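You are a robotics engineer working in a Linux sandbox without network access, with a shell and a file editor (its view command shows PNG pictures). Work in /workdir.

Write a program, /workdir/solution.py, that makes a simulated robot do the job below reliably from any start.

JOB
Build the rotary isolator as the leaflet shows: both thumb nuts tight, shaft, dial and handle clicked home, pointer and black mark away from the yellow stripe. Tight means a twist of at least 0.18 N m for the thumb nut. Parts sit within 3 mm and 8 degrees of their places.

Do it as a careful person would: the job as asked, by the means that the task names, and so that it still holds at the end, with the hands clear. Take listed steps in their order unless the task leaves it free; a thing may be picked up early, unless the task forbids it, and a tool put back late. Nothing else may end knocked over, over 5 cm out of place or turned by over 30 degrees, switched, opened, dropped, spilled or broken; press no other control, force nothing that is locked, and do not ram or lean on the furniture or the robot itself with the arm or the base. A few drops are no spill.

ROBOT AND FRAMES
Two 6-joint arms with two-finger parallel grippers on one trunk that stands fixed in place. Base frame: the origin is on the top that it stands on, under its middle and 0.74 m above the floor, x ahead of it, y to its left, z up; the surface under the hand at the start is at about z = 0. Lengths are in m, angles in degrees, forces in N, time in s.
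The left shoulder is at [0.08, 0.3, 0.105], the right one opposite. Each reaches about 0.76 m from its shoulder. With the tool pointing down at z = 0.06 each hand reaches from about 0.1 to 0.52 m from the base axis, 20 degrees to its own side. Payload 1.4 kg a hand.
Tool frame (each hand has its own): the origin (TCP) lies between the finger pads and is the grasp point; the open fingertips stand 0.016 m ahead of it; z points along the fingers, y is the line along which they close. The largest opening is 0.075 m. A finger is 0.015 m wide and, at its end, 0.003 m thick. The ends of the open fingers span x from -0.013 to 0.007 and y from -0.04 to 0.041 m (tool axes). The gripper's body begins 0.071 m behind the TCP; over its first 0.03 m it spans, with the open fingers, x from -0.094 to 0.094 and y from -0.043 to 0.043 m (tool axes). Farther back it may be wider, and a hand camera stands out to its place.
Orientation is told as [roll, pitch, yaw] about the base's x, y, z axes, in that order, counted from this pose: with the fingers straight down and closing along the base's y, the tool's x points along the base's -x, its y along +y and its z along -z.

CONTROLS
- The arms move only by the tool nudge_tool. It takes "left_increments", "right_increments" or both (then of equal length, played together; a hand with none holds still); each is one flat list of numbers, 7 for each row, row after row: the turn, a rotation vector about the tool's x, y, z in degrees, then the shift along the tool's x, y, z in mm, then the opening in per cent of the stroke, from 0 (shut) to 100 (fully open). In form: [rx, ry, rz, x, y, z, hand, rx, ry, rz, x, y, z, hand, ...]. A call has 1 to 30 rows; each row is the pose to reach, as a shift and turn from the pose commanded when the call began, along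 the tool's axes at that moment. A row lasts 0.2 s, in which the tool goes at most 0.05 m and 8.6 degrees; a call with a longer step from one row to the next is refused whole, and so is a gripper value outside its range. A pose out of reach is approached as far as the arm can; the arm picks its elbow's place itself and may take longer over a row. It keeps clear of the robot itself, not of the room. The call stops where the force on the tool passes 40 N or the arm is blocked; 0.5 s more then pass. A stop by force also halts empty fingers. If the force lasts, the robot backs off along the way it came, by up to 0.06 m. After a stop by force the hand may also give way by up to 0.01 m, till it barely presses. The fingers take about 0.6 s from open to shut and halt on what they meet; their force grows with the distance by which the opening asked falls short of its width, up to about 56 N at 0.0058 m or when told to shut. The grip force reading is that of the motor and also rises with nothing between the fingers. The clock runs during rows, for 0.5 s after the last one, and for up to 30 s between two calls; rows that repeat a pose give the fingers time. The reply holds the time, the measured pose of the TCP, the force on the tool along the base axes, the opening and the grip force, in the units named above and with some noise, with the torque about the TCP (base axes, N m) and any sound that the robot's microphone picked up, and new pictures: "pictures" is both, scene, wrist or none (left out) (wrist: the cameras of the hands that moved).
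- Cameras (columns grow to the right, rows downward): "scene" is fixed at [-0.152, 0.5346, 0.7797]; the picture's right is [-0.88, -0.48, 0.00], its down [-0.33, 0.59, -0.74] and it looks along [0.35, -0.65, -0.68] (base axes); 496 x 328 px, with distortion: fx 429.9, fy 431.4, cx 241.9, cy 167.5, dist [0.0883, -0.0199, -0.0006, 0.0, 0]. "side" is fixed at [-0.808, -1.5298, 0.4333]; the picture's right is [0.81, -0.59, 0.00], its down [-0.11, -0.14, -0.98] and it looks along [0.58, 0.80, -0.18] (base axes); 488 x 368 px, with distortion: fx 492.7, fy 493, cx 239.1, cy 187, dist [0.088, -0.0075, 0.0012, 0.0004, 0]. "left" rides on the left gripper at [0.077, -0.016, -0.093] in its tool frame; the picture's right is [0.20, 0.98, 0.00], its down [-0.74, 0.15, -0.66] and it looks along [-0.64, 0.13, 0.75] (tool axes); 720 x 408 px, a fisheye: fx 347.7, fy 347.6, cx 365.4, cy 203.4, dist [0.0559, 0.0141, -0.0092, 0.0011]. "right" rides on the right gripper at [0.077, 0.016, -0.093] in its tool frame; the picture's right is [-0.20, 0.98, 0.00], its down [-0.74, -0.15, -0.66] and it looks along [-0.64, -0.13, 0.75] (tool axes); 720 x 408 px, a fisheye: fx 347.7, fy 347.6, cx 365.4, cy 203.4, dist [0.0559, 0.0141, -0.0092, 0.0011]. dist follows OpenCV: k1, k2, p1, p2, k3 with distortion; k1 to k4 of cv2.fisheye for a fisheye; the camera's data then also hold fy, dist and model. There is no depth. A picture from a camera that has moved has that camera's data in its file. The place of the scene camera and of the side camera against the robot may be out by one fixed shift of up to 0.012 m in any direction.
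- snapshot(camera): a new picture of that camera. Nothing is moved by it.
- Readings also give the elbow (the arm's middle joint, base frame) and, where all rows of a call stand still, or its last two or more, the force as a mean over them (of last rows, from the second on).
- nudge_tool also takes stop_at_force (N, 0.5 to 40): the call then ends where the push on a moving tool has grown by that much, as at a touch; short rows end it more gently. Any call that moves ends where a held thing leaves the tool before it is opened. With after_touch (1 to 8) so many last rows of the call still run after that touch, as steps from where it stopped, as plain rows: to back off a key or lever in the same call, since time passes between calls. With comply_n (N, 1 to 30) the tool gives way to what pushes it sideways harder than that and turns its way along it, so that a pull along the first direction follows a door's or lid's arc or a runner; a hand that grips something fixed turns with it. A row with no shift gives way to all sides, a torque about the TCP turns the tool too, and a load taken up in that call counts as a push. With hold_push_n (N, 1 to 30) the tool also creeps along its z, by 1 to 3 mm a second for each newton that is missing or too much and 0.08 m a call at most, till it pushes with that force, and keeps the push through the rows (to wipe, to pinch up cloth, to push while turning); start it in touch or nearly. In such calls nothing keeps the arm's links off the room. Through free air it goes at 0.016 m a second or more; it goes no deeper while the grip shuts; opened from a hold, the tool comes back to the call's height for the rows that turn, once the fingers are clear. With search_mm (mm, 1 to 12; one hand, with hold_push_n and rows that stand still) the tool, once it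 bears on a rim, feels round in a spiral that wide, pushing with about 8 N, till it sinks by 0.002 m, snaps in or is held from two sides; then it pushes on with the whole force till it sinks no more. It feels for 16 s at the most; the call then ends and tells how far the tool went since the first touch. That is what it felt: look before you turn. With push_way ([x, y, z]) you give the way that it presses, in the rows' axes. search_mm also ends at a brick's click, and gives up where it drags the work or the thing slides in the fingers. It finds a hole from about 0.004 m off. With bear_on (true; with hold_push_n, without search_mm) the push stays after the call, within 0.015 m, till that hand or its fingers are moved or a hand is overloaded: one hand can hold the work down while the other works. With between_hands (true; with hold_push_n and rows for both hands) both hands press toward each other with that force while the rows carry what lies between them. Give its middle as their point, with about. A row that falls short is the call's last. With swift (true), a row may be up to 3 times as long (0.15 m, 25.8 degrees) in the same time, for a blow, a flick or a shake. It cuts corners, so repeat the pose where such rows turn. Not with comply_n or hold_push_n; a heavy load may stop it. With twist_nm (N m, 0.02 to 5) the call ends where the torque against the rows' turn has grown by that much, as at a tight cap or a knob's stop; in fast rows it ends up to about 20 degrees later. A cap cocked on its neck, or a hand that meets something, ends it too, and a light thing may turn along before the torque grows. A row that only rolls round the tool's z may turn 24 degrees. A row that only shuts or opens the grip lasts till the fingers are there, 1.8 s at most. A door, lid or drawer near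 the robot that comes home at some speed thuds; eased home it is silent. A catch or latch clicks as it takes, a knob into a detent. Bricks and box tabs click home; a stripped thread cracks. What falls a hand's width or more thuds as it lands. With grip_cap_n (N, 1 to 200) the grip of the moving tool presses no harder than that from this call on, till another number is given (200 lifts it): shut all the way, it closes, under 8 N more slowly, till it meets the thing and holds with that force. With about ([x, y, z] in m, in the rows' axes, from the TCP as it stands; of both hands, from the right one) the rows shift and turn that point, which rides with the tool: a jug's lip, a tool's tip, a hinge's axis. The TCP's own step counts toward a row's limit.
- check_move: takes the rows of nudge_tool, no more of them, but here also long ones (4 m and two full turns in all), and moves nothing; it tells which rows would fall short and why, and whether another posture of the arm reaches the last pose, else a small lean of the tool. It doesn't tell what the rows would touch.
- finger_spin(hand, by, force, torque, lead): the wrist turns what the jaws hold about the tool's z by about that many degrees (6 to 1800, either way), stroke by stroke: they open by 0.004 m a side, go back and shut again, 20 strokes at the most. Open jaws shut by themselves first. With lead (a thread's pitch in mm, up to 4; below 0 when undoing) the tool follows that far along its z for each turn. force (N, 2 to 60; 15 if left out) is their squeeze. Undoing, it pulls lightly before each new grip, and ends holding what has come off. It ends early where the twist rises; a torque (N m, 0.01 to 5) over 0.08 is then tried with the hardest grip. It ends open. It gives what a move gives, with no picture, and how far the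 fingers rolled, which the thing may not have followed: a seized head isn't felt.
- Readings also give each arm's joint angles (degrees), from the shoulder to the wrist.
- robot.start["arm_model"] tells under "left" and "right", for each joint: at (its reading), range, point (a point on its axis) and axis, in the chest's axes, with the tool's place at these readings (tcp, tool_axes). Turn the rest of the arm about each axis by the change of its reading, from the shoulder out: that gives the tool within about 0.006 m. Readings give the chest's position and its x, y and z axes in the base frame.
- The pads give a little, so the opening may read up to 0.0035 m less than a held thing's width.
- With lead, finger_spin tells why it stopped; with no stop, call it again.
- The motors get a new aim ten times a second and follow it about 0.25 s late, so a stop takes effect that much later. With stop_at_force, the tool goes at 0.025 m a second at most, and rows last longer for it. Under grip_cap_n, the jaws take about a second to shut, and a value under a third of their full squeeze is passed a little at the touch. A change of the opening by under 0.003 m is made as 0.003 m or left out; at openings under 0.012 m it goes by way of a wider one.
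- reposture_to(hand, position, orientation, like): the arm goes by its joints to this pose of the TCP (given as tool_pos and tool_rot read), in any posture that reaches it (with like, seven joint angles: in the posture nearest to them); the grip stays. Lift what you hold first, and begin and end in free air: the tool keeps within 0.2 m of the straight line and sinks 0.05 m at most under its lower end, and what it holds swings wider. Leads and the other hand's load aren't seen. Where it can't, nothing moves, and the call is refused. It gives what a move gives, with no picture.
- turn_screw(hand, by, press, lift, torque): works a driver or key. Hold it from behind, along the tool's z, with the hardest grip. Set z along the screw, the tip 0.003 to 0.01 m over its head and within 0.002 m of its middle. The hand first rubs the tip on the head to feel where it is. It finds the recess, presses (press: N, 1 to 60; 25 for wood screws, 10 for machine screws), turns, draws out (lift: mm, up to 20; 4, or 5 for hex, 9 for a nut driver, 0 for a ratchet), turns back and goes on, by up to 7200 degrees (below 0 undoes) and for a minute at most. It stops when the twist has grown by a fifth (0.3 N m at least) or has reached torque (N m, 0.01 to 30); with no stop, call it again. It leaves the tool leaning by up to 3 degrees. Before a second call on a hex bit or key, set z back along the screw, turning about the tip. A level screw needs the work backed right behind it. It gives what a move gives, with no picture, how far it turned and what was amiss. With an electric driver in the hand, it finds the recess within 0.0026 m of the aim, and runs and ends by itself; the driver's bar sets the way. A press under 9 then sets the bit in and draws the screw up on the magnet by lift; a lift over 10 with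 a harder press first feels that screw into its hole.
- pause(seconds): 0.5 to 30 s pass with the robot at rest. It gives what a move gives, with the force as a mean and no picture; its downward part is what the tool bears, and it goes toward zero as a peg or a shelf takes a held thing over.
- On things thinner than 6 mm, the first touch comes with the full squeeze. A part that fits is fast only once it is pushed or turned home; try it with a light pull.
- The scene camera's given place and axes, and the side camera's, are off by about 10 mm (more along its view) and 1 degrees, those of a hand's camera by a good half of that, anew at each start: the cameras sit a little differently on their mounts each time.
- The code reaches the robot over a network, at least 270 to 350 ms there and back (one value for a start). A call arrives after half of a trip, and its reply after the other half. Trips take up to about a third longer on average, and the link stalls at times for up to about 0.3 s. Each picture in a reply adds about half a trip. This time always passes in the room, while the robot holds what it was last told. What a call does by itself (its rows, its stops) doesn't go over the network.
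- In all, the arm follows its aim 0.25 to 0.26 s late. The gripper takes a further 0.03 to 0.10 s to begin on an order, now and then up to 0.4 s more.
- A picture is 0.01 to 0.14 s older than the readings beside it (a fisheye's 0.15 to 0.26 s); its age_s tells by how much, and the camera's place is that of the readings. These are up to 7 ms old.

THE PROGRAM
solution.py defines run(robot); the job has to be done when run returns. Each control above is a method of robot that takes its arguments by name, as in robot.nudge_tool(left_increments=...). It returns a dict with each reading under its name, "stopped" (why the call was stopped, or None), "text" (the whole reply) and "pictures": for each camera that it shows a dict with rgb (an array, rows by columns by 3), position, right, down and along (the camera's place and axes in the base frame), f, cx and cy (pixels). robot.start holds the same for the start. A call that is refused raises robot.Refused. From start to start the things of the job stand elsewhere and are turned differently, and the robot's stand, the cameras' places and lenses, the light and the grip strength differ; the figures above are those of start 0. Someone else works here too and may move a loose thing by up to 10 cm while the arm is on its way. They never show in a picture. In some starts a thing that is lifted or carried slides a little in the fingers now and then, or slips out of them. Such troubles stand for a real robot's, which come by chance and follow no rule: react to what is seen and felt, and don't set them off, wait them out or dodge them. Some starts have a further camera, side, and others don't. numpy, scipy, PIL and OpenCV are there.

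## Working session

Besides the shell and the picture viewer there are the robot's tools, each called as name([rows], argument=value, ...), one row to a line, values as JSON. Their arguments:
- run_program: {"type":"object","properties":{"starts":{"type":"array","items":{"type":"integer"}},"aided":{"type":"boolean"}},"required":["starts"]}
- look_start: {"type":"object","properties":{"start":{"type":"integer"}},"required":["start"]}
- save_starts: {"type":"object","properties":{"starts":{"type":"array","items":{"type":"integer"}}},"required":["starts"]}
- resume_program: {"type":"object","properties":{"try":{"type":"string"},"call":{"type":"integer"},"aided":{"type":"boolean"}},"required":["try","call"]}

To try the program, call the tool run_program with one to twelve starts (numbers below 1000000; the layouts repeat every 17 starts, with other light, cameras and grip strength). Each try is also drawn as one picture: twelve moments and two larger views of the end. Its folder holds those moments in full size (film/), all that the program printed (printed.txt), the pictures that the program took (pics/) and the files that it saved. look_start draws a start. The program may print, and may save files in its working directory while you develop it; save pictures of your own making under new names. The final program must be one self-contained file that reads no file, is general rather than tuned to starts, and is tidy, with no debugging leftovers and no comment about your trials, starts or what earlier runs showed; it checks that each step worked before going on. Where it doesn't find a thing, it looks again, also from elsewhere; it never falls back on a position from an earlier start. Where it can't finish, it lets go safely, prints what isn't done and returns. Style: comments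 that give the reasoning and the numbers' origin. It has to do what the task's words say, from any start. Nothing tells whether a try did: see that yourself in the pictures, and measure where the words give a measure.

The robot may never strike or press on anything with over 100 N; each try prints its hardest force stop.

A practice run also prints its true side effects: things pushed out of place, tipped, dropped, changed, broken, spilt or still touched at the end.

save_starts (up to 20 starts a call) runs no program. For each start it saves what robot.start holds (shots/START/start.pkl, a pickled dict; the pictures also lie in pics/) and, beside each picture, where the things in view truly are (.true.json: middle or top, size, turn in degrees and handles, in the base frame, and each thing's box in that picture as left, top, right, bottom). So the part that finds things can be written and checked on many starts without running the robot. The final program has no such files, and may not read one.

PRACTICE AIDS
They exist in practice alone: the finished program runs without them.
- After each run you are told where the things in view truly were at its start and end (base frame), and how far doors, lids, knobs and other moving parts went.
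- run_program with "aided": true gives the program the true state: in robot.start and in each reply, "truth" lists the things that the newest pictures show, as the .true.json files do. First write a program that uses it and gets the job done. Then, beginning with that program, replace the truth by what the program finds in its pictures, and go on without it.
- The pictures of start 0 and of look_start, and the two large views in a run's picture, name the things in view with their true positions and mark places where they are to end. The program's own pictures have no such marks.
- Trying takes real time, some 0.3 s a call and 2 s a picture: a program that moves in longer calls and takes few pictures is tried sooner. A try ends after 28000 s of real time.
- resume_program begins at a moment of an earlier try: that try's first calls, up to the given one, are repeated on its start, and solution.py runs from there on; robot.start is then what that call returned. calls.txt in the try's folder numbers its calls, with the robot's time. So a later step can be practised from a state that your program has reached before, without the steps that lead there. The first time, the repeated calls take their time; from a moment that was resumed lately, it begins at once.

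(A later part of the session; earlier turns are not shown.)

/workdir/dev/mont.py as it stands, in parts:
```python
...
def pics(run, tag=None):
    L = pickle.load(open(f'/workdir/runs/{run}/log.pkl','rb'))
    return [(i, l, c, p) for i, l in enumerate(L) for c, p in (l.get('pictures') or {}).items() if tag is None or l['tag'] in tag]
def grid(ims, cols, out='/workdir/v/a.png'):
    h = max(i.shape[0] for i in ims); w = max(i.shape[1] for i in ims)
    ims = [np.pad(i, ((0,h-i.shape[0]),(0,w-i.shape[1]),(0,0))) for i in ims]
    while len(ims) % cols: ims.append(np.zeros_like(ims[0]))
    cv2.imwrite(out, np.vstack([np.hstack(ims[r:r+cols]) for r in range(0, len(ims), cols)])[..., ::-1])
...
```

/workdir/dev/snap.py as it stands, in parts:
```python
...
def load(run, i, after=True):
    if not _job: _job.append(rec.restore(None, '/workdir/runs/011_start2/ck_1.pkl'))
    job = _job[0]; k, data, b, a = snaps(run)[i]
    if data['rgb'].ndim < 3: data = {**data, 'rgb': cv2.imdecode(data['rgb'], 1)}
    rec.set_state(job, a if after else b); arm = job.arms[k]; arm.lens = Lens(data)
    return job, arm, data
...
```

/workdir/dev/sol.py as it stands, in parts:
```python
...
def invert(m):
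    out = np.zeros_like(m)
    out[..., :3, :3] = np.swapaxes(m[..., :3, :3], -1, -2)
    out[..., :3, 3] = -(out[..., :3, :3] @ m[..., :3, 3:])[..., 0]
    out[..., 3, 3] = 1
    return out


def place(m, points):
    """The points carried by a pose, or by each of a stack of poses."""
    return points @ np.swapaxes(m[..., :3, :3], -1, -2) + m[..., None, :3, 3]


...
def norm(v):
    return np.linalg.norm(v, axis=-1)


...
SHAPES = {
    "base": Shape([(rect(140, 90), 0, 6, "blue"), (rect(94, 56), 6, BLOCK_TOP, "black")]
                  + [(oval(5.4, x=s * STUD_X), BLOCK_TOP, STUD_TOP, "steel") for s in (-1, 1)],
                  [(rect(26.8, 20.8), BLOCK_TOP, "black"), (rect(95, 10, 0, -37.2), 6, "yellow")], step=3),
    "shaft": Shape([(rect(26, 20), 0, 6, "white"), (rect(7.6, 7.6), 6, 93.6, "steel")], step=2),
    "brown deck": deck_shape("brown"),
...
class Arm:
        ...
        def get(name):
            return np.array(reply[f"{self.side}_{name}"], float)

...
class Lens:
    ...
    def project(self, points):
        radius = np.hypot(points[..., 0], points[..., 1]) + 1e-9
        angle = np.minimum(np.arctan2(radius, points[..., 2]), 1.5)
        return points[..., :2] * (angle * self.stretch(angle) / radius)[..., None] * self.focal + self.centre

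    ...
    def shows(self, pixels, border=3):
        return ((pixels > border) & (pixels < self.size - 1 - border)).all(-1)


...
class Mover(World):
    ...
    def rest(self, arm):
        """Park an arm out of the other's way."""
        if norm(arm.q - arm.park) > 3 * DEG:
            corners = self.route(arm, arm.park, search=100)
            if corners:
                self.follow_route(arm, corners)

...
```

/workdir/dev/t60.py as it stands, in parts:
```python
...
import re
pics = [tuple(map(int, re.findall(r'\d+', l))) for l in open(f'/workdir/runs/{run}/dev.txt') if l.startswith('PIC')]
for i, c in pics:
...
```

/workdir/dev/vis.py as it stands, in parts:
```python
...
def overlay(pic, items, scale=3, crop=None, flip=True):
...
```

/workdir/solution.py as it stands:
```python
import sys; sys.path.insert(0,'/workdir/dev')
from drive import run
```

run_program(starts=[151,152,153,154,155,156,157,158,159,160,161,162], aided=true)

```text
start 151: the program ran to its end; ended at 923 s after 373 calls; force stops 0; side effects: none; picture: runs/054_start151/film.png
truly, at the start (base frame, m): contact deck middle [0.46, 0.237, 0.008], turned -14.0 degrees; contact bridge middle [0.199, -0.142, 0.005], turned 37.0 degrees; switch cam middle [0.421, -0.126, 0.006], turned 31.0 degrees; contact deck middle [0.377, 0.386, 0.008], turned 159.0 degrees; contact bridge middle [0.301, -0.388, 0.005], turned 131.0 degrees; switch cam middle [0.251, 0.085, 0.006], turned 123.0 degrees; contact deck middle [0.152, -0.056, 0.008], turned -85.0 degrees; contact bridge middle [0.127, -0.358, 0.005], turned 66.0 degrees; switch cam middle [0.111, -0.175, 0.006], turned -113.0 degrees; end plate middle [0.145, 0.161, 0.007], turned 90.0 degrees; square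 shaft middle [0.374, -0.016, 0.047], turned -86.0 degrees; thumb nut middle [0.246, -0.228, 0.007], turned 165.0 degrees; thumb nut middle [0.265, -0.171, 0.007], turned -143.0 degrees; dial plate middle [0.358, -0.255, 0.012], turned 10.0 degrees; switch handle middle [0.211, -0.379, 0.015], turned 40.0 degrees; leaflet middle [0.562, -0.101, 0.133], turned -91.0 degrees
truly, at the end (base frame, m): contact deck middle [0.46, 0.237, 0.008], turned -14.0 degrees; contact bridge middle [0.199, -0.142, 0.005], turned 37.0 degrees; switch cam middle [0.422, -0.126, 0.006], turned 31.0 degrees; contact deck middle [0.377, 0.386, 0.008], turned 159.0 degrees; contact bridge middle [0.301, -0.388, 0.005], turned 131.0 degrees; switch cam middle [0.17, 0.072, 0.006], turned -96.0 degrees; contact deck middle [0.152, -0.056, 0.008], turned -85.0 degrees; contact bridge middle [0.127, -0.358, 0.005], turned 66.0 degrees; switch cam middle [0.111, -0.175, 0.006], turned -113.0 degrees; end plate middle [0.145, 0.161, 0.007], turned 90.0 degrees; square shaft middle [0.374, -0.016, 0.047], turned -86.0 degrees; thumb nut middle [0.246, -0.228, 0.007], turned 165.0 degrees; thumb nut middle [0.254, -0.162, 0.007], turned -31.0 degrees; dial plate middle [0.373, -0.209, 0.012], turned -23.0 degrees; switch handle middle [0.293, -0.297, 0.015], turned 154.0 degrees; isolator base middle [0.295, -0.05, 0.042], turned -90.0 degrees
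cam[0,1L]1ok cam[90,179,92,0]0ok nut[1L,0L]2ok dial[0,0L]2ok dial[0]1ok
done 0 cpu 133 wall 1380 MB 312

start 152: the program ran to its end; ended at 1293 s after 491 calls; force stops 0; side effects: none; picture: runs/054_start152/film.png
truly, at the start (base frame, m): contact deck middle [0.327, 0.076, 0.008], turned -97.0 degrees; contact bridge middle [0.184, -0.115, 0.005], turned 41.0 degrees; switch cam middle [0.37, -0.062, 0.006], turned 20.0 degrees; contact deck middle [0.086, 0.124, 0.008], turned -6.0 degrees; contact bridge middle [0.439, -0.443, 0.005], turned 145.0 degrees; switch cam middle [0.171, -0.267, 0.006], turned -17.0 degrees; contact deck middle [0.218, 0.173, 0.008], turned -13.0 degrees; contact bridge middle [0.25, -0.395, 0.005], turned -23.0 degrees; switch cam middle [0.4, -0.199, 0.006], turned 90.0 degrees; end plate middle [0.165, -0.028, 0.007], turned 74.0 degrees; square shaft middle [0.26, -0.039, 0.047], turned -103.0 degrees; thumb nut middle [0.331, -0.533, 0.007], turned -80.0 degrees; thumb nut middle [0.32, -0.411, 0.007], turned 151.0 degrees; dial plate middle [0.389, -0.278, 0.012], turned 78.0 degrees; switch handle middle [0.152, -0.195, 0.015], turned -95.0 degrees; leaflet middle [0.58, -0.213, 0.133], turned -89.0 degrees
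truly, at the end (base frame, m): contact deck middle [0.327, 0.076, 0.008], turned -97.0 degrees; contact bridge middle [0.184, -0.115, 0.005], turned 41.0 degrees; switch cam middle [0.469, -0.156, 0.006], turned -5.0 degrees; contact deck middle [0.322, 0.068, 0.021], turned -21.0 degrees; contact bridge middle [0.439, -0.443, 0.005], turned 145.0 degrees; switch cam middle [0.171, -0.267, 0.006], turned -17.0 degrees; contact deck middle [0.218, 0.173, 0.008], turned -13.0 degrees; contact bridge middle [0.25, -0.395, 0.005], turned -23.0 degrees; switch cam middle [0.4, -0.199, 0.006], turned 90.0 degrees; end plate middle [0.165, -0.028, 0.007], turned 74.0 degrees; square shaft middle [0.26, -0.039, 0.047], turned -103.0 degrees; thumb nut middle [0.331, -0.533, 0.007], turned -80.0 degrees; thumb nut middle [0.35, -0.385, 0.007], turned 88.0 degrees; dial plate middle [0.311, -0.296, 0.012], turned -87.0 degrees; switch handle middle [0.41, -0.125, 0.015], turned 19.0 degrees; leaflet middle [0.58, -0.213, 0.133], turned -89.0 degrees
nut: the nut is no longer where it was seen
hand[0]0ok hand[119L,0]0ok dial[0L]0ok nut[17L]0ok cam[0,180,180,0]2ok cam[0,180,0,180,0,180,0,180,0,180]10FAIL blac[]0FAIL
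done 0 cpu 234 wall 1889 MB 342

start 153: the program ran to its end; ended at 130 s after 46 calls; force stops 0; side effects: none; picture: runs/054_start153/film.png
truly, at the start (base frame, m): contact deck middle [0.058, -0.145, 0.008], turned -56.0 degrees; contact bridge middle [0.332, -0.11, 0.005], turned -144.0 degrees; switch cam middle [0.177, -0.389, 0.006], turned 169.0 degrees; contact deck middle [0.284, 0.037, 0.008], turned -104.0 degrees; contact bridge middle [0.356, -0.478, 0.005], turned 43.0 degrees; switch cam middle [0.239, -0.56, 0.006], turned -120.0 degrees; contact deck middle [0.216, 0.161, 0.008], turned -133.0 degrees; contact bridge middle [0.418, -0.435, 0.005], turned -26.0 degrees; switch cam middle [0.132, -0.459, 0.006], turned -84.0 degrees; end plate middle [0.144, 0.011, 0.007], turned 80.0 degrees; square shaft middle [0.213, -0.038, 0.047], turned -88.0 degrees; thumb nut middle [0.341, -0.171, 0.007], turned 25.0 degrees; thumb nut middle [0.346, -0.223, 0.007], turned 20.0 degrees; dial plate middle [0.255, -0.352, 0.012], turned 87.0 degrees; switch handle middle [0.273, -0.506, 0.015], turned 162.0 degrees; isolator base middle [0.245, -0.2, 0.042], turned -90.0 degrees
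truly, at the end (base frame, m): contact deck middle [0.058, -0.145, 0.008], turned -56.0 degrees; contact bridge middle [0.332, -0.11, 0.005], turned -144.0 degrees; switch cam middle [0.177, -0.389, 0.006], turned 169.0 degrees; contact bridge middle [0.356, -0.478, 0.005], turned 43.0 degrees; switch cam middle [0.239, -0.56, 0.006], turned -120.0 degrees; contact deck middle [0.216, 0.161, 0.008], turned -133.0 degrees; contact bridge middle [0.418, -0.435, 0.005], turned -26.0 degrees; switch cam middle [0.132, -0.459, 0.006], turned -84.0 degrees; end plate middle [0.144, 0.011, 0.007], turned 80.0 degrees; square shaft middle [0.213, -0.038, 0.047], turned -88.0 degrees; thumb nut middle [0.341, -0.171, 0.007], turned 25.0 degrees; thumb nut middle [0.346, -0.223, 0.007], turned 20.0 degrees; dial plate middle [0.273, -0.338, 0.012], turned 95.0 degrees; switch handle middle [0.273, -0.506, 0.015], turned 162.0 degrees; isolator base middle [0.245, -0.2, 0.042], turned -90.0 degrees; leaflet middle [0.524, -0.113, 0.133], turned -88.0 degrees

done 0 cpu 22 wall 192 MB 284

start 154: the program ran to its end; ended at 1405 s after 510 calls; force stops 1, the hardest at 40 N; side effects: is handle on the floor; picture: runs/054_start154/film.png
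truly, at the start (base frame, m): contact deck middle [0.194, 0.112, 0.008], turned -102.0 degrees; contact bridge middle [0.158, -0.168, 0.005], turned -44.0 degrees; switch cam middle [0.169, -0.092, 0.006], turned -11.0 degrees; contact deck middle [-0.006, -0.199, 0.008], turned 61.0 degrees; contact bridge middle [0.349, -0.411, 0.005], turned -92.0 degrees; switch cam middle [0.358, -0.302, 0.006], turned -78.0 degrees; contact deck middle [0.075, 0.069, 0.008], turned -65.0 degrees; contact bridge middle [0.246, -0.303, 0.005], turned -87.0 degrees; switch cam middle [0.479, -0.467, 0.006], turned -140.0 degrees; end plate middle [0.23, -0.034, 0.007], turned -15.0 degrees; square shaft middle [0.185, -0.245, 0.047], turned -10.0 degrees; thumb nut middle [0.534, -0.313, 0.007], turned 93.0 degrees; thumb nut middle [0.584, -0.367, 0.007], turned -135.0 degrees; dial plate middle [0.439, -0.259, 0.012], turned -12.0 degrees; switch handle middle [0.445, -0.593, 0.015], turned -141.0 degrees; isolator base middle [0.315, -0.18, 0.042], turned -45.0 degrees
truly, at the end (base frame, m): contact deck middle [0.194, 0.112, 0.008], turned -102.0 degrees; contact bridge middle [0.158, -0.168, 0.005], turned -44.0 degrees; switch cam middle [0.429, -0.128, 0.006], turned -149.0 degrees; contact deck middle [-0.006, -0.199, 0.008], turned 61.0 degrees; contact bridge middle [0.349, -0.411, 0.005], turned -92.0 degrees; switch cam middle [0.23, -0.034, 0.012], turned 111.0 degrees; contact deck middle [0.075, 0.069, 0.008], turned -65.0 degrees; contact bridge middle [0.246, -0.303, 0.005], turned -87.0 degrees; switch cam middle [0.479, -0.467, 0.006], turned -140.0 degrees; end plate middle [0.23, -0.034, 0.007], turned -15.0 degrees; square shaft middle [0.185,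 -0.245, 0.047], turned -10.0 degrees; thumb nut middle [0.245, -0.431, 0.007], turned -37.0 degrees; thumb nut middle [0.584, -0.367, 0.007], turned -135.0 degrees; dial plate middle [0.426, -0.321, 0.012], turned -92.0 degrees; switch handle middle [0.447, -0.645, -0.726], turned -58.0 degrees; isolator base middle [0.315, -0.18, 0.042], turned -45.0 degrees
nut[180L,180,90,0]1ok cam[0]0ok cam[0,0,0]1ok dial[24L,0]0ok hand[]0FAIL
done 0 cpu 242 wall 2107 MB 339

start 155: the program ran to its end; ended at 1282 s after 492 calls; force stops 0; side effects: none; picture: runs/054_start155/film.png
truly, at the start (base frame, m): contact deck middle [0.221, 0.074, 0.008], turned 133.0 degrees; contact bridge middle [0.216, -0.414, 0.005], turned 161.0 degrees; switch cam middle [0.405, -0.19, 0.006], turned -103.0 degrees; contact deck middle [0.358, -0.005, 0.008], turned -144.0 degrees; contact bridge middle [0.296, -0.477, 0.005], turned -156.0 degrees; switch cam middle [0.106, -0.2, 0.006], turned -140.0 degrees; contact deck middle [0.185, 0.213, 0.008], turned 38.0 degrees; contact bridge middle [0.253, -0.573, 0.005], turned -95.0 degrees; switch cam middle [0.145, -0.35, 0.006], turned -179.0 degrees; end plate middle [0.148, -0.105, 0.007], turned -103.0 degrees; square shaft middle [0.222, -0.043, 0.047], turned -123.0 degrees; thumb nut middle [0.164, -0.564, 0.007], turned 39.0 degrees; thumb nut middle [0.412, -0.257, 0.007], turned 59.0 degrees; dial plate middle [0.291, -0.317, 0.012], turned -157.0 degrees; switch handle middle [0.405, -0.447, 0.015], turned 124.0 degrees; isolator base middle [0.295, -0.15, 0.042], turned -90.0 degrees
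truly, at the end (base frame, m): contact deck middle [0.221, 0.074, 0.008], turned 133.0 degrees; contact bridge middle [0.216, -0.414, 0.005], turned 161.0 degrees; switch cam middle [0.366, -0.333, 0.006], turned 119.0 degrees; contact deck middle [0.358, -0.005, 0.008], turned -144.0 degrees; contact bridge middle [0.296, -0.477, 0.005], turned -156.0 degrees; switch cam middle [0.106, -0.2, 0.006], turned -140.0 degrees; contact deck middle [0.185, 0.213, 0.008], turned 38.0 degrees; contact bridge middle [0.253, -0.573, 0.005], turned -95.0 degrees; switch cam middle [0.145, -0.35, 0.006], turned -179.0 degrees; end plate middle [0.148, -0.105, 0.007], turned -103.0 degrees; square shaft middle [0.222, -0.043, 0.047], turned -123.0 degrees; thumb nut middle [0.164, -0.564, 0.007], turned 39.0 degrees; thumb nut middle [0.378, -0.465, 0.007], turned -32.0 degrees; dial plate middle [0.211, -0.202, 0.012], turned 51.0 degrees; switch handle middle [0.348, -0.405, 0.015], turned -31.0 degrees; isolator base middle [0.295, -0.15, 0.042], turned -90.0 degrees
missing ['cam'] False
cam[1L,157L,179L,179,90,0]2ok dial[1L,14L,3L,17L,1L,11L,13L,3L]10FAIL hand[124,124,0]0ok nut[179,0,180,179,0,180,91,91,0]6ok
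done 0 cpu 265 wall 1844 MB 329

start 156: the program ran to its end; ended at 940 s after 382 calls; force stops 0; side effects: none; picture: runs/054_start156/film.png
truly, at the start (base frame, m): contact deck middle [0.252, 0.109, 0.008], turned 168.0 degrees; contact bridge middle [0.267, -0.383, 0.005], turned 16.0 degrees; switch cam middle [0.388, -0.121, 0.006], turned -89.0 degrees; contact deck middle [0.447, 0.103, 0.008], turned 4.0 degrees; contact bridge middle [0.138, -0.369, 0.005], turned -13.0 degrees; switch cam middle [0.241, -0.496, 0.006], turned 90.0 degrees; contact deck middle [0.359, -0.037, 0.008], turned -74.0 degrees; contact bridge middle [0.361, -0.554, 0.005], turned -39.0 degrees; switch cam middle [0.313, -0.554, 0.006], turned -150.0 degrees; end plate middle [0.075, -0.128, 0.007], turned -77.0 degrees; square shaft middle [0.184, -0.198, 0.047], turned -66.0 degrees; thumb nut middle [0.382, -0.278, 0.007], turned -2.0 degrees; thumb nut middle [0.347, -0.636, 0.007], turned 129.0 degrees; dial plate middle [0.185, -0.569, 0.012], turned 7.0 degrees; switch handle middle [0.314, -0.494, 0.015], turned 8.0 degrees; isolator base middle [0.295, -0.2, 0.042], turned -90.0 degrees
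truly, at the end (base frame, m): contact deck middle [0.252, 0.109, 0.008], turned 168.0 degrees; contact bridge middle [0.267, -0.384, 0.005], turned 15.0 degrees; switch cam middle [0.361, -0.019, 0.013], turned 169.0 degrees; contact deck middle [0.447, 0.103, 0.008], turned 4.0 degrees; contact bridge middle [0.138, -0.369, 0.005], turned -13.0 degrees; switch cam middle [0.241, -0.496, 0.006], turned 90.0 degrees; contact deck middle [0.359, -0.037, 0.008], turned -74.0 degrees; contact bridge middle [0.361, -0.555, 0.005], turned -39.0 degrees; switch cam middle [0.313, -0.554, 0.006], turned -150.0 degrees; end plate middle [0.075, -0.128, 0.007], turned -77.0 degrees; square shaft middle [0.184, -0.198, 0.047], turned -67.0 degrees; thumb nut middle [0.352, -0.35, 0.007], turned 63.0 degrees; thumb nut middle [0.347, -0.636, 0.007], turned 129.0 degrees; dial plate middle [0.429, -0.528, 0.012], turned -150.0 degrees; switch handle middle [0.354, -0.436, 0.015], turned 164.0 degrees; isolator base middle [0.295, -0.2, 0.042], turned -90.0 degrees
dial[0,0]0ok dial[0,0,0,0,0,0,0,42]7ok hand[0]0ok hand[21L]0ok cam[]10FAIL
done 0 cpu 163 wall 1366 MB 356

start 157: the program ran to its end; ended at 949 s after 398 calls; force stops 0; side effects: none; picture: runs/054_start157/film.png
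truly, at the start (base frame, m): contact deck middle [0.149, -0.038, 0.008], turned -141.0 degrees; contact bridge middle [0.121, -0.393, 0.005], turned -1.0 degrees; switch cam middle [0.43, -0.431, 0.006], turned -167.0 degrees; contact deck middle [0.344, 0.195, 0.008], turned -132.0 degrees; contact bridge middle [0.242, -0.48, 0.005], turned 31.0 degrees; switch cam middle [0.28, -0.589, 0.006], turned 100.0 degrees; contact deck middle [0.131, 0.085, 0.008], turned -8.0 degrees; contact bridge middle [0.424, -0.125, 0.005], turned 38.0 degrees; switch cam middle [0.145, -0.171, 0.006], turned 62.0 degrees; end plate middle [0.313, 0.072, 0.007], turned 85.0 degrees; square shaft middle [0.33, -0.025, 0.047], turned -71.0 degrees; thumb nut middle [0.413, -0.288, 0.007], turned 68.0 degrees; thumb nut middle [0.229, -0.365, 0.007], turned 178.0 degrees; dial plate middle [0.157, -0.291, 0.012], turned -117.0 degrees; switch handle middle [0.354, -0.474, 0.015], turned -157.0 degrees; leaflet middle [0.578, -0.18, 0.133], turned -90.0 degrees
truly, at the end (base frame, m): contact deck middle [0.149, -0.038, 0.008], turned -141.0 degrees; contact bridge middle [0.121, -0.393, 0.005], turned -1.0 degrees; switch cam middle [0.43, -0.431, 0.006], turned -167.0 degrees; contact deck middle [0.429, -0.567, 0.008], turned 63.0 degrees; contact bridge middle [0.242, -0.479, 0.005], turned 31.0 degrees; switch cam middle [0.28, -0.589, 0.006], turned 100.0 degrees; contact deck middle [0.131, 0.085, 0.008], turned -8.0 degrees; contact bridge middle [0.437, -0.119, 0.005], turned 37.0 degrees; switch cam middle [0.323, -0.302, 0.006], turned -59.0 degrees; end plate middle [0.313, 0.072, 0.007], turned 85.0 degrees; square shaft middle [0.33, -0.025, 0.047], turned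 -71.0 degrees; thumb nut middle [0.167, -0.534, 0.007], turned 88.0 degrees; thumb nut middle [0.228, -0.364, 0.007], turned 178.0 degrees; dial plate middle [0.366, -0.37, 0.012], turned 167.0 degrees; switch handle middle [0.167, -0.472, 0.015], turned 144.0 degrees; leaflet middle [0.578, -0.18, 0.133], turned -90.0 degrees
black deck: the black deck is no longer where it was seen
black deck: the black deck can't be taken from this side
nut[12L,41L,53L]4ok cam[0]0ok cam[90,0]0ok dial[4L]0ok hand[0]0ok hand[124,125,123,0]0ok
done 0 cpu 107 wall 1410 MB 322

start 158: the program ran to its end; ended at 939 s after 326 calls; force stops 0; side effects: is nut1 on the floor; picture: runs/054_start158/film.png
truly, at the start (base frame, m): contact deck middle [0.15, -0.089, 0.008], turned 151.0 degrees; contact bridge middle [0.143, -0.006, 0.005], turned 143.0 degrees; switch cam middle [0.351, -0.289, 0.006], turned 178.0 degrees; contact deck middle [0.374, 0.076, 0.008], turned -75.0 degrees; contact bridge middle [0.235, -0.436, 0.005], turned 67.0 degrees; switch cam middle [0.27, -0.337, 0.006], turned -112.0 degrees; contact deck middle [0.401, 0.294, 0.008], turned 133.0 degrees; contact bridge middle [0.17, -0.299, 0.005], turned 45.0 degrees; switch cam middle [0.436, -0.185, 0.006], turned -119.0 degrees; end plate middle [0.27, 0.194, 0.007], turned 173.0 degrees; square shaft middle [0.332, -0.01, 0.047], turned -62.0 degrees; thumb nut middle [0.408, -0.399, 0.007], turned -84.0 degrees; thumb nut middle [0.39, -0.493, 0.007], turned 71.0 degrees; dial plate middle [0.276, -0.274, 0.012], turned -104.0 degrees; switch handle middle [0.205, -0.531, 0.015], turned 13.0 degrees; isolator base middle [0.295, -0.15, 0.042], turned -90.0 degrees
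truly, at the end (base frame, m): contact deck middle [0.15, -0.089, 0.008], turned 151.0 degrees; contact bridge middle [0.143, -0.006, 0.005], turned 143.0 degrees; switch cam middle [0.351, -0.289, 0.006], turned 178.0 degrees; contact deck middle [0.374, 0.076, 0.008], turned -75.0 degrees; contact bridge middle [0.235, -0.436, 0.005], turned 67.0 degrees; switch cam middle [0.27, -0.337, 0.006], turned -112.0 degrees; contact deck middle [0.401, 0.294, 0.008], turned 133.0 degrees; contact bridge middle [0.17, -0.299, 0.005], turned 45.0 degrees; switch cam middle [0.21, -0.111, 0.009], turned 14.0 degrees; end plate middle [0.27, 0.194, 0.007], turned 173.0 degrees; square shaft middle [0.332, -0.01, 0.047], turned -62.0 degrees; thumb nut middle [0.001, -0.967, -0.733], turned -102.0 degrees; thumb nut middle [0.39, -0.493, 0.007], turned 71.0 degrees; dial plate middle [0.329, -0.418, 0.012], turned 65.0 degrees; switch handle middle [0.414, -0.195, 0.015], turned -167.0 degrees; isolator base middle [0.295, -0.15, 0.042], turned -90.0 degrees
dial[42L]0ok nut[]1FAIL cam[]10FAIL hand[1L]0ok
done 0 cpu 186 wall 1362 MB 334

start 159: the program ran to its end; ended at 1007 s after 380 calls; force stops 0; side effects: none; picture: runs/054_start159/film.png
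truly, at the start (base frame, m): contact deck middle [0.17, -0.049, 0.008], turned 17.0 degrees; contact bridge middle [0.359, -0.495, 0.005], turned -152.0 degrees; switch cam middle [0.327, -0.345, 0.006], turned 53.0 degrees; contact deck middle [0.325, 0.041, 0.008], turned 4.0 degrees; contact bridge middle [0.249, -0.406, 0.005], turned -77.0 degrees; switch cam middle [0.377, -0.307, 0.006], turned -57.0 degrees; contact deck middle [0.288, 0.223, 0.008], turned 46.0 degrees; contact bridge middle [0.394, -0.261, 0.005], turned 150.0 degrees; switch cam middle [0.193, -0.348, 0.006], turned -136.0 degrees; end plate middle [0.157, 0.103, 0.007], turned -162.0 degrees; square shaft middle [0.306, -0.038, 0.047], turned -123.0 degrees; thumb nut middle [0.165, -0.42, 0.007], turned 23.0 degrees; thumb nut middle [0.384, -0.194, 0.007], turned -82.0 degrees; dial plate middle [0.148, -0.207, 0.012], turned 132.0 degrees; switch handle middle [0.14, -0.494, 0.015], turned -40.0 degrees; leaflet middle [0.567, -0.254, 0.133], turned -86.0 degrees
truly, at the end (base frame, m): contact deck middle [0.17, -0.049, 0.008], turned 17.0 degrees; contact bridge middle [0.359, -0.495, 0.005], turned -152.0 degrees; switch cam middle [0.327, -0.345, 0.006], turned 53.0 degrees; contact deck middle [0.325, 0.041, 0.008], turned 4.0 degrees; contact bridge middle [0.249, -0.406, 0.005], turned -77.0 degrees; switch cam middle [0.232, -0.224, 0.006], turned -72.0 degrees; contact deck middle [0.288, 0.223, 0.008], turned 46.0 degrees; contact bridge middle [0.394, -0.261, 0.005], turned 150.0 degrees; switch cam middle [0.193, -0.348, 0.006], turned -136.0 degrees; end plate middle [0.157, 0.103, 0.007], turned -162.0 degrees; square shaft middle [0.306, -0.038, 0.047], turned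 -123.0 degrees; thumb nut middle [0.165, -0.42, 0.007], turned 23.0 degrees; thumb nut middle [0.238, -0.494, 0.007], turned -137.0 degrees; dial plate middle [0.382, -0.605, 0.012], turned 39.0 degrees; switch handle middle [0.204, -0.223, 0.018], turned 171.0 degrees; leaflet middle [0.567, -0.254, 0.133], turned -86.0 degrees
nut: the nut is no longer where it was seen
dial: the right arm falls short of its aim
dial: the dial can't be taken from this side
dial: the dial can't be taken from this side
dial: the fingers don't get down round the dial
hand[]10FAIL nut[18L,18L]1ok cam[0]0ok cam[0,0,0,0,0,0,0,0,0,0]10FAIL dial[0,0,0,0,0,0,0,0,0]10FAIL
done 0 cpu 231 wall 1582 MB 328

start 160: the program ran to its end; ended at 934 s after 366 calls; force stops 0; side effects: none; picture: runs/054_start160/film.png
truly, at the start (base frame, m): contact deck middle [0.527, 0.104, 0.008], turned 105.0 degrees; contact bridge middle [0.211, -0.32, 0.005], turned -127.0 degrees; switch cam middle [0.188, 0.0, 0.006], turned 91.0 degrees; contact deck middle [0.388, 0.139, 0.008], turned -75.0 degrees; contact bridge middle [0.286, -0.261, 0.005], turned 107.0 degrees; switch cam middle [0.34, -0.566, 0.006], turned -112.0 degrees; contact deck middle [0.232, 0.194, 0.008], turned -117.0 degrees; contact bridge middle [0.148, -0.492, 0.005], turned 71.0 degrees; switch cam middle [0.2, -0.178, 0.006], turned -55.0 degrees; end plate middle [0.387, 0.017, 0.007], turned -49.0 degrees; square shaft middle [0.243, -0.041, 0.047], turned -63.0 degrees; thumb nut middle [0.342, -0.494, 0.007], turned -170.0 degrees; thumb nut middle [0.357, -0.403, 0.007], turned 139.0 degrees; dial plate middle [0.165, -0.082, 0.012], turned -125.0 degrees; switch handle middle [0.226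, -0.42, 0.015], turned -74.0 degrees; leaflet middle [0.585, -0.227, 0.133], turned -99.0 degrees
truly, at the end (base frame, m): contact deck middle [0.173, -0.147, 0.008], turned -59.0 degrees; contact bridge middle [0.211, -0.32, 0.005], turned -127.0 degrees; switch cam middle [0.188, 0.0, 0.006], turned 91.0 degrees; contact deck middle [0.388, 0.139, 0.008], turned -75.0 degrees; contact bridge middle [0.286, -0.261, 0.005], turned 107.0 degrees; switch cam middle [0.34, -0.566, 0.006], turned -112.0 degrees; contact deck middle [0.232, 0.194, 0.008], turned -117.0 degrees; contact bridge middle [0.148, -0.492, 0.005], turned 71.0 degrees; switch cam middle [0.272, 0.035, 0.006], turned 68.0 degrees; end plate middle [0.387, 0.017, 0.007], turned -49.0 degrees; square shaft middle [0.243, -0.041, 0.047], turned -63.0 degrees; thumb nut middle [0.342, -0.494, 0.007], turned -170.0 degrees; thumb nut middle [0.175, 0.063, 0.007], turned -73.0 degrees; dial plate middle [0.341, -0.124, 0.024], turned -76.0 degrees; switch handle middle [0.286, -0.434, 0.015], turned 119.0 degrees; isolator base middle [0.295, -0.15, 0.042], turned -90.0 degrees
cam[89,89,179,83,0]2ok dial[]10FAIL hand[125,125,0,0]1ok nut[180,88,0]0ok
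done 0 cpu 155 wall 1454 MB 329

start 161: the program ran to its end; ended at 879 s after 359 calls; force stops 0; side effects: none; picture: runs/054_start161/film.png
truly, at the start (base frame, m): contact deck middle [0.175, 0.112, 0.008], turned -40.0 degrees; contact bridge middle [0.136, -0.456, 0.005], turned 64.0 degrees; switch cam middle [0.232, -0.48, 0.006], turned -7.0 degrees; contact deck middle [0.344, 0.061, 0.008], turned -32.0 degrees; contact bridge middle [0.413, -0.357, 0.005], turned 131.0 degrees; switch cam middle [0.202, -0.202, 0.006], turned -48.0 degrees; contact deck middle [0.309, 0.207, 0.008], turned 92.0 degrees; contact bridge middle [0.233, -0.28, 0.005], turned 18.0 degrees; switch cam middle [0.142, -0.214, 0.006], turned 173.0 degrees; end plate middle [0.12, -0.035, 0.007], turned -138.0 degrees; square shaft middle [0.249, 0.002, 0.047], turned -93.0 degrees; thumb nut middle [0.223, -0.531, 0.007], turned 78.0 degrees; thumb nut middle [0.411, -0.121, 0.007], turned 45.0 degrees; dial plate middle [0.263, -0.343, 0.012], turned 84.0 degrees; switch handle middle [0.395, -0.432, 0.015], turned 86.0 degrees; isolator base middle [0.295, -0.15, 0.042], turned -90.0 degrees
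truly, at the end (base frame, m): contact deck middle [0.131, 0.101, 0.008], turned 8.0 degrees; contact bridge middle [0.136, -0.456, 0.005], turned 64.0 degrees; switch cam middle [0.235, -0.481, 0.006], turned -5.0 degrees; contact deck middle [0.344, 0.061, 0.008], turned -32.0 degrees; contact bridge middle [0.413, -0.357, 0.005], turned 131.0 degrees; switch cam middle [0.327, -0.484, 0.006], turned 116.0 degrees; contact deck middle [0.309, 0.207, 0.008], turned 92.0 degrees; contact bridge middle [0.233, -0.28, 0.005], turned 18.0 degrees; switch cam middle [0.142, -0.214, 0.006], turned 173.0 degrees; end plate middle [0.12, -0.035, 0.007], turned -138.0 degrees; square shaft middle [0.249, 0.002, 0.047], turned -93.0 degrees; thumb nut middle [0.221, -0.541, 0.007], turned 85.0 degrees; thumb nut middle [0.351, -0.354, 0.007], turned -148.0 degrees; dial plate middle [0.279, -0.367, 0.012], turned -174.0 degrees; switch handle middle [0.375, -0.422, 0.015], turned 138.0 degrees; isolator base middle [0.295, -0.15, 0.042], turned -90.0 degrees
cam[0]0ok cam[0,179,179,87,0]1ok dial[42]0ok nut[90,91,0]0ok hand[124,125,0]0ok
done 0 cpu 126 wall 1339 MB 325

start 162: the program ran to its end; ended at 831 s after 315 calls; force stops 0; side effects: none; picture: runs/054_start162/film.png
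truly, at the start (base frame, m): contact deck middle [0.378, -0.006, 0.008], turned 10.0 degrees; contact bridge middle [0.399, -0.145, 0.005], turned 129.0 degrees; switch cam middle [0.411, -0.376, 0.006], turned 174.0 degrees; contact deck middle [0.17, -0.11, 0.008], turned -134.0 degrees; contact bridge middle [0.399, -0.309, 0.005], turned 66.0 degrees; switch cam middle [0.263, -0.406, 0.006], turned -73.0 degrees; contact deck middle [0.143, 0.059, 0.008], turned 89.0 degrees; contact bridge middle [0.242, -0.355, 0.005], turned -106.0 degrees; switch cam middle [0.349, -0.441, 0.006], turned -99.0 degrees; end plate middle [0.302, 0.209, 0.007], turned 140.0 degrees; square shaft middle [0.277, -0.025, 0.047], turned -114.0 degrees; thumb nut middle [0.335, -0.332, 0.007], turned -24.0 degrees; thumb nut middle [0.306, -0.554, 0.007], turned -122.0 degrees; dial plate middle [0.186, -0.422, 0.012], turned 101.0 degrees; switch handle middle [0.151, -0.281, 0.015], turned -119.0 degrees; isolator base middle [0.295, -0.15, 0.042], turned -90.0 degrees
truly, at the end (base frame, m): contact deck middle [0.427, -0.091, 0.008], turned -51.0 degrees; contact bridge middle [0.399, -0.145, 0.005], turned 129.0 degrees; switch cam middle [0.229, -0.274, 0.006], turned -108.0 degrees; contact deck middle [0.17, -0.111, 0.008], turned -134.0 degrees; contact bridge middle [0.399, -0.309, 0.005], turned 66.0 degrees; switch cam middle [0.263, -0.406, 0.006], turned -73.0 degrees; contact deck middle [0.143, 0.059, 0.008], turned 89.0 degrees; contact bridge middle [0.242, -0.355, 0.005], turned -106.0 degrees; switch cam middle [0.349, -0.441, 0.006], turned -99.0 degrees; end plate middle [0.302, 0.209, 0.007], turned 140.0 degrees; square shaft middle [0.296, 0.039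, 0.009], turned 75.0 degrees; thumb nut middle [0.261, -0.163, 0.019], turned -28.0 degrees; thumb nut middle [0.306, -0.554, 0.007], turned -122.0 degrees; dial plate middle [0.316, -0.303, 0.012], turned -131.0 degrees; switch handle middle [0.196, -0.196, 0.015], turned 170.0 degrees; isolator base middle [0.295, -0.15, 0.042], turned -90.0 degrees
handle: the handle can't be taken from this side
cam[1L]0ok nut[]10FAIL dial[0,0,0,0,0,0,0]10FAIL hand[17L]0ok
done 0 cpu 180 wall 1252 MB 339
```

```bash
cd /workdir; cp dev/final_051.py solution.py; for r in 156 159 162; do echo == $r; grep -E "^(DROP|PICK|TROUBLE|RESULT|shut)" runs/054_start$r/dev.txt | cut -c1-110 | awk '/^DROP/{p=($3=="dial"||$3=="cam")} p' | head -48; done
```

```text
== 156
DROP 1 dial [ 250. -196.  103.] 1
PICK dial 0 [ 228. -189.   12.] (0.0, 90, 10, 0, 0, 0)
shut  55.1 57.9
PICK dial 0 [206. -67.  12.] (0.0, 180, 0, 0, 0, 0)
shut  55.3 58.2
RESULT 1 dial[0,0]0ok
DROP 2 dial [ 367. -566.   33.] 0
PICK dial 0 [ 381. -554.   12.] (0.0, 180, 0, 0, 0, 0)
TROUBLE  the dial is no longer where it was seen
PICK dial 0 [ 381. -553.   12.] (0.0, 180, 0, 0, 0, 0)
TROUBLE  the dial is no longer where it was seen
PICK dial 0 [ 383. -553.   12.] (0.0, 180, 0, 0, 0, 0)
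TROUBLE  the dial is no longer where it was seen
PICK dial 0 [ 381. -553.   12.] (0.0, 180, 0, 0, 0, 0)
TROUBLE  the dial is no longer where it was seen
PICK dial 0 [ 379. -552.   12.] (0.0, 180, 0, 0, 0, 0)
TROUBLE  the dial is no longer where it was seen
PICK dial 0 [ 381. -553.   12.] (0.0, 180, 0, 0, 0, 0)
TROUBLE  the dial is no longer where it was seen
PICK dial 0 [ 381. -553.   12.] (0.0, 180, 0, 0, 0, 0)
TROUBLE  the dial is no longer where it was seen
PICK dial 42 [ 384. -548.   16.] (0.0, 270, 20, 0, 0, 0)
shut  55.0 58.3
RESULT 2 dial[0,0,0,0,0,0,0,42]7ok
shut  37.8 58.0
DROP 5 cam [347. -44.  40.] 0
TROUBLE  no hand can get at the cam
TROUBLE  no hand can get at the cam
TROUBLE  no hand can get at the cam
TROUBLE  no hand can get at the cam
TROUBLE  no hand can get at the cam
TROUBLE  no hand can get at the cam
TROUBLE  no hand can get at the cam
TROUBLE  no hand can get at the cam
TROUBLE  no hand can get at the cam
TROUBLE  no hand can get at the cam
RESULT 5 cam[]10FAIL
shut  24.8 58.2
== 159
DROP 3 cam [ 363. -117.  105.] 1
PICK cam 0 [ 363. -118.    6.] (0.0, 90, 0, 0, 0, 0)
shut  17.5 53.5
RESULT 3 cam[0]0ok
DROP 4 cam [ 223. -202.  106.] 1
PICK cam 0 [ 223. -200.    6.] (0, 60, 0, 0, 0, 0)
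TROUBLE  the cam is no longer where it was seen
PICK cam 0 [ 224. -200.    6.] (0, 60, 0, 0, 0, 0)
TROUBLE  the cam is no longer where it was seen
PICK cam 0 [ 224. -200.    6.] (0, 60, 0, 0, 0, 0)
TROUBLE  the cam is no longer where it was seen
PICK cam 0 [ 224. -200.    6.] (0, 60, 0, 0, 0, 0)
TROUBLE  the cam is no longer where it was seen
PICK cam 0 [ 224. -201.    6.] (0, 60, 0, 0, 0, 0)
TROUBLE  the cam is no longer where it was seen
PICK cam 0 [ 224. -201.    6.] (0, 60, 0, 0, 0, 0)
TROUBLE  the cam is no longer where it was seen
PICK cam 0 [ 224. -201.    6.] (0, 60, 0, 0, 0, 0)
TROUBLE  the cam is no longer where it was seen
PICK cam 0 [ 224. -201.    6.] (0, 60, 0, 0, 0, 0)
TROUBLE  the cam is no longer where it was seen
PICK cam 0 [ 224. -201.    6.] (0, 60, 0, 0, 0, 0)
TROUBLE  the cam is no longer where it was seen
PICK cam 0 [ 224. -201.    6.] (0, 60, 0, 0, 0, 0)
TROUBLE  the cam is no longer where it was seen
RESULT 4 cam[0,0,0,0,0,0,0,0,0,0]10FAIL
TROUBLE  the right arm falls short of its aim
TROUBLE  the dial can't be taken from this side
TROUBLE  the dial can't be taken from this side
TROUBLE  the fingers don't get down round the dial
shut  55.1 52.8
shut  55.6 53.0
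DROP 5 dial [ 331. -536.  124.] 56
PICK dial 0 [ 391. -573.   12.] (0.0, 0, 10, 0, 0, 0)
TROUBLE  the dial is no longer where it was seen
PICK dial 0 [ 390. -563.   12.] (0.0, 0, 10, 0, 0, 0)
TROUBLE  the dial is no longer where it was seen
PICK dial 0 [ 403. -567.   12.] (0.0, 0, 10, 0, 0, 0)
TROUBLE  the dial is no longer where it was seen
PICK dial 0 [ 393. -575.   12.] (0.0, 270, 0, 0, 0, 0)
shut  23.2 53.5
TROUBLE  the fingers did not close on the dial as they should
PICK dial 0 [ 394. -575.   12.] (0.0, 180, 10, 0, 0, 0)
TROUBLE  the dial is no longer where it was seen
TROUBLE  the dial is not where it seemed to be
PICK dial 0 [ 394. -571.   12.] (0.0, 270, -10, 0, 0, 0)
TROUBLE  the dial is no longer where it was seen
PICK dial 0 [ 390. -574.   12.] (0.0, 90, 10, 0, 0, 0)
== 162
DROP 1 cam [ 319. -114.  104.] 0
PICK cam 1L [ 318. -117.   21.] (0.0, 180, 10, 0, 0, 0)
shut  25.0 52.5
RESULT 1 cam[1L]0ok
shut  23.9 53.1
DROP 3 dial [ 312. -200.  104.] 0
TROUBLE  the dial is not where it seemed to be
TROUBLE  the dial is not where it seemed to be
TROUBLE  the dial is not where it seemed to be
PICK dial 0 [ 316. -293.   12.] (0.0, 0, 0, 0, 0, 0)
shut  23.1 53.8
TROUBLE  the fingers did not close on the dial as they should
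PICK dial 0 [ 314. -298.   12.] (0.0, 0, -10, 0, 0, 0)
shut  23.1 52.6
TROUBLE  the fingers did not close on the dial as they should
PICK dial 0 [ 317. -297.   12.] (0.0, 0, -20, 0, 0, 0)
TROUBLE  the dial is no longer where it was seen
PICK dial 0 [ 311. -294.   12.] (0.0, 180, 0, 0, 0, 0)
TROUBLE  the dial is no longer where it was seen
PICK dial 0 [ 320. -294.   12.] (0.0, 270, 0, 0, 0, 0)
shut  22.9 53.2
TROUBLE  the fingers did not close on the dial as they should
PICK dial 0 [ 313. -300.   12.] (0.0, 270, 10, 0, 0, 0)
TROUBLE  the dial is no longer where it was seen
PICK dial 0 [ 324. -304.   12.] (0.0, 90, 0, 0, 0, 0)
TROUBLE  the dial is no longer where it was seen
RESULT 3 dial[0,0,0,0,0,0,0]10FAIL
TROUBLE  the handle can't be taken from this side
shut  12.2 52.9
shut  12.2 53.0
```

```bash
cd /workdir/dev; export OMP_NUM_THREADS=1; cat > t92.py <<'EOF'
"""run:dropno[:n] -> crops around the true place of the dropped part in the pictures after the drop"""
import sys, pickle, snap, mont, rec
from sol import *
ims = []
for arg in sys.argv[2:]:
    r, n, *rest = arg.split(':'); run = f'{sys.argv[1]}_start{r}'; on = False; pics = []; spot = None
    for l in open(f'/workdir/runs/{run}/dev.txt'):
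        w = l.split()
        if l.startswith('DROP'): on = w[1] == n; kind = ' '.join(l[:l.index('[')].split()[2:]) if on else locals().get('kind'); at = np.array(l[l.index('[') + 1:l.index(']')].split(), float) if on else locals().get('at')
        if l.startswith('RESULT'): on = False
        if on and l.startswith('PIC '): pics.append(int(w[1]))
        if on and l.startswith('PICK') and spot is None: spot = np.array(l[l.index('[') + 1:l.index(']')].split(), float)
    spot = at * [1, 1, 0] + [0, 0, 15] if spot is None else spot; row = []
    for i in pics[int(rest[0]) if rest else 0:]:
        job, arm, data = snap.load(run, i); p = place(invert(arm.tool @ arm.mount), spot[None]); px = arm.lens.project(p)
        if p[0, 2] > 0 and arm.lens.shows(px, 10)[0] and len(row) < 9:
            r_ = min(int((SHAPES[kind].radius + 32) * 348 / norm(p)[0]), 200); u, v = (arm.lens.size - 1 - px[0]).astype(int)
            full = np.pad(snap.overlay(job, arm, data, (0, 0, 720, 408), 1), ((200, 200), (200, 200), (0, 0)))
            im = np.ascontiguousarray(cv2.resize(full[v + 200 - r_:v + 200 + r_, u + 200 - r_:u + 200 + r_], (160, 160), interpolation=cv2.INTER_CUBIC))
            cv2.putText(im, f'{arg} p{i}', (2, 12), 0, 0.42, (255, 0, 0), 1); row.append(im)
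    ims += row + [np.zeros((160, 160, 3), np.uint8)] * (9 - len(row))
mont.grid(ims, 9)
EOF
grep -E "^RESULT" ../runs/054_start15[1258]/dev.txt ../runs/054_start16[02]/dev.txt ../runs/054_start159/dev.txt | cut -c9- | tr '\n' ';'; python t92.py 054 156:2 159:4 159:5 162:3 159:1 155:2
```

```text
054_start151/dev.txt:RESULT 1 cam[0,1L]1ok;054_start151/dev.txt:RESULT 2 cam[90,179,92,0]0ok;054_start151/dev.txt:RESULT 3 nut[1L,0L]2ok;054_start151/dev.txt:RESULT 4 dial[0,0L]2ok;054_start151/dev.txt:RESULT 5 dial[0]1ok;054_start152/dev.txt:RESULT 1 hand[0]0ok;054_start152/dev.txt:RESULT 2 hand[119L,0]0ok;054_start152/dev.txt:RESULT 3 dial[0L]0ok;054_start152/dev.txt:RESULT 4 nut[17L]0ok;054_start152/dev.txt:RESULT 5 cam[0,180,180,0]2ok;054_start152/dev.txt:RESULT 6 cam[0,180,0,180,0,180,0,180,0,180]10FAIL;054_start152/dev.txt:RESULT 7 blac[]0FAIL;054_start155/dev.txt:RESULT 1 cam[1L,157L,179L,179,90,0]2ok;054_start155/dev.txt:RESULT 2 dial[1L,14L,3L,17L,1L,11L,13L,3L]10FAIL;054_start155/dev.txt:RESULT 3 hand[124,124,0]0ok;054_start155/dev.txt:RESULT 4 nut[179,0,180,179,0,180,91,91,0]6ok;054_start158/dev.txt:RESULT 1 dial[42L]0ok;054_start158/dev.txt:RESULT 2 nut[]1FAIL;054_start158/dev.txt:RESULT 3 cam[]10FAIL;054_start158/dev.txt:RESULT 4 hand[1L]0ok;054_start160/dev.txt:RESULT 1 cam[89,89,179,83,0]2ok;054_start160/dev.txt:RESULT 2 dial[]10FAIL;054_start160/dev.txt:RESULT 3 hand[125,125,0,0]1ok;054_start160/dev.txt:RESULT 4 nut[180,88,0]0ok;054_start162/dev.txt:RESULT 1 cam[1L]0ok;054_start162/dev.txt:RESULT 2 nut[]10FAIL;054_start162/dev.txt:RESULT 3 dial[0,0,0,0,0,0,0]10FAIL;054_start162/dev.txt:RESULT 4 hand[17L]0ok;054_start159/dev.txt:RESULT 1 hand[]10FAIL;054_start159/dev.txt:RESULT 2 nut[18L,18L]1ok;054_start159/dev.txt:RESULT 3 cam[0]0ok;054_start159/dev.txt:RESULT 4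 cam[0,0,0,0,0,0,0,0,0,0]10FAIL;054_start159/dev.txt:RESULT 5 dial[0,0,0,0,0,0,0,0,0]10FAIL;
```

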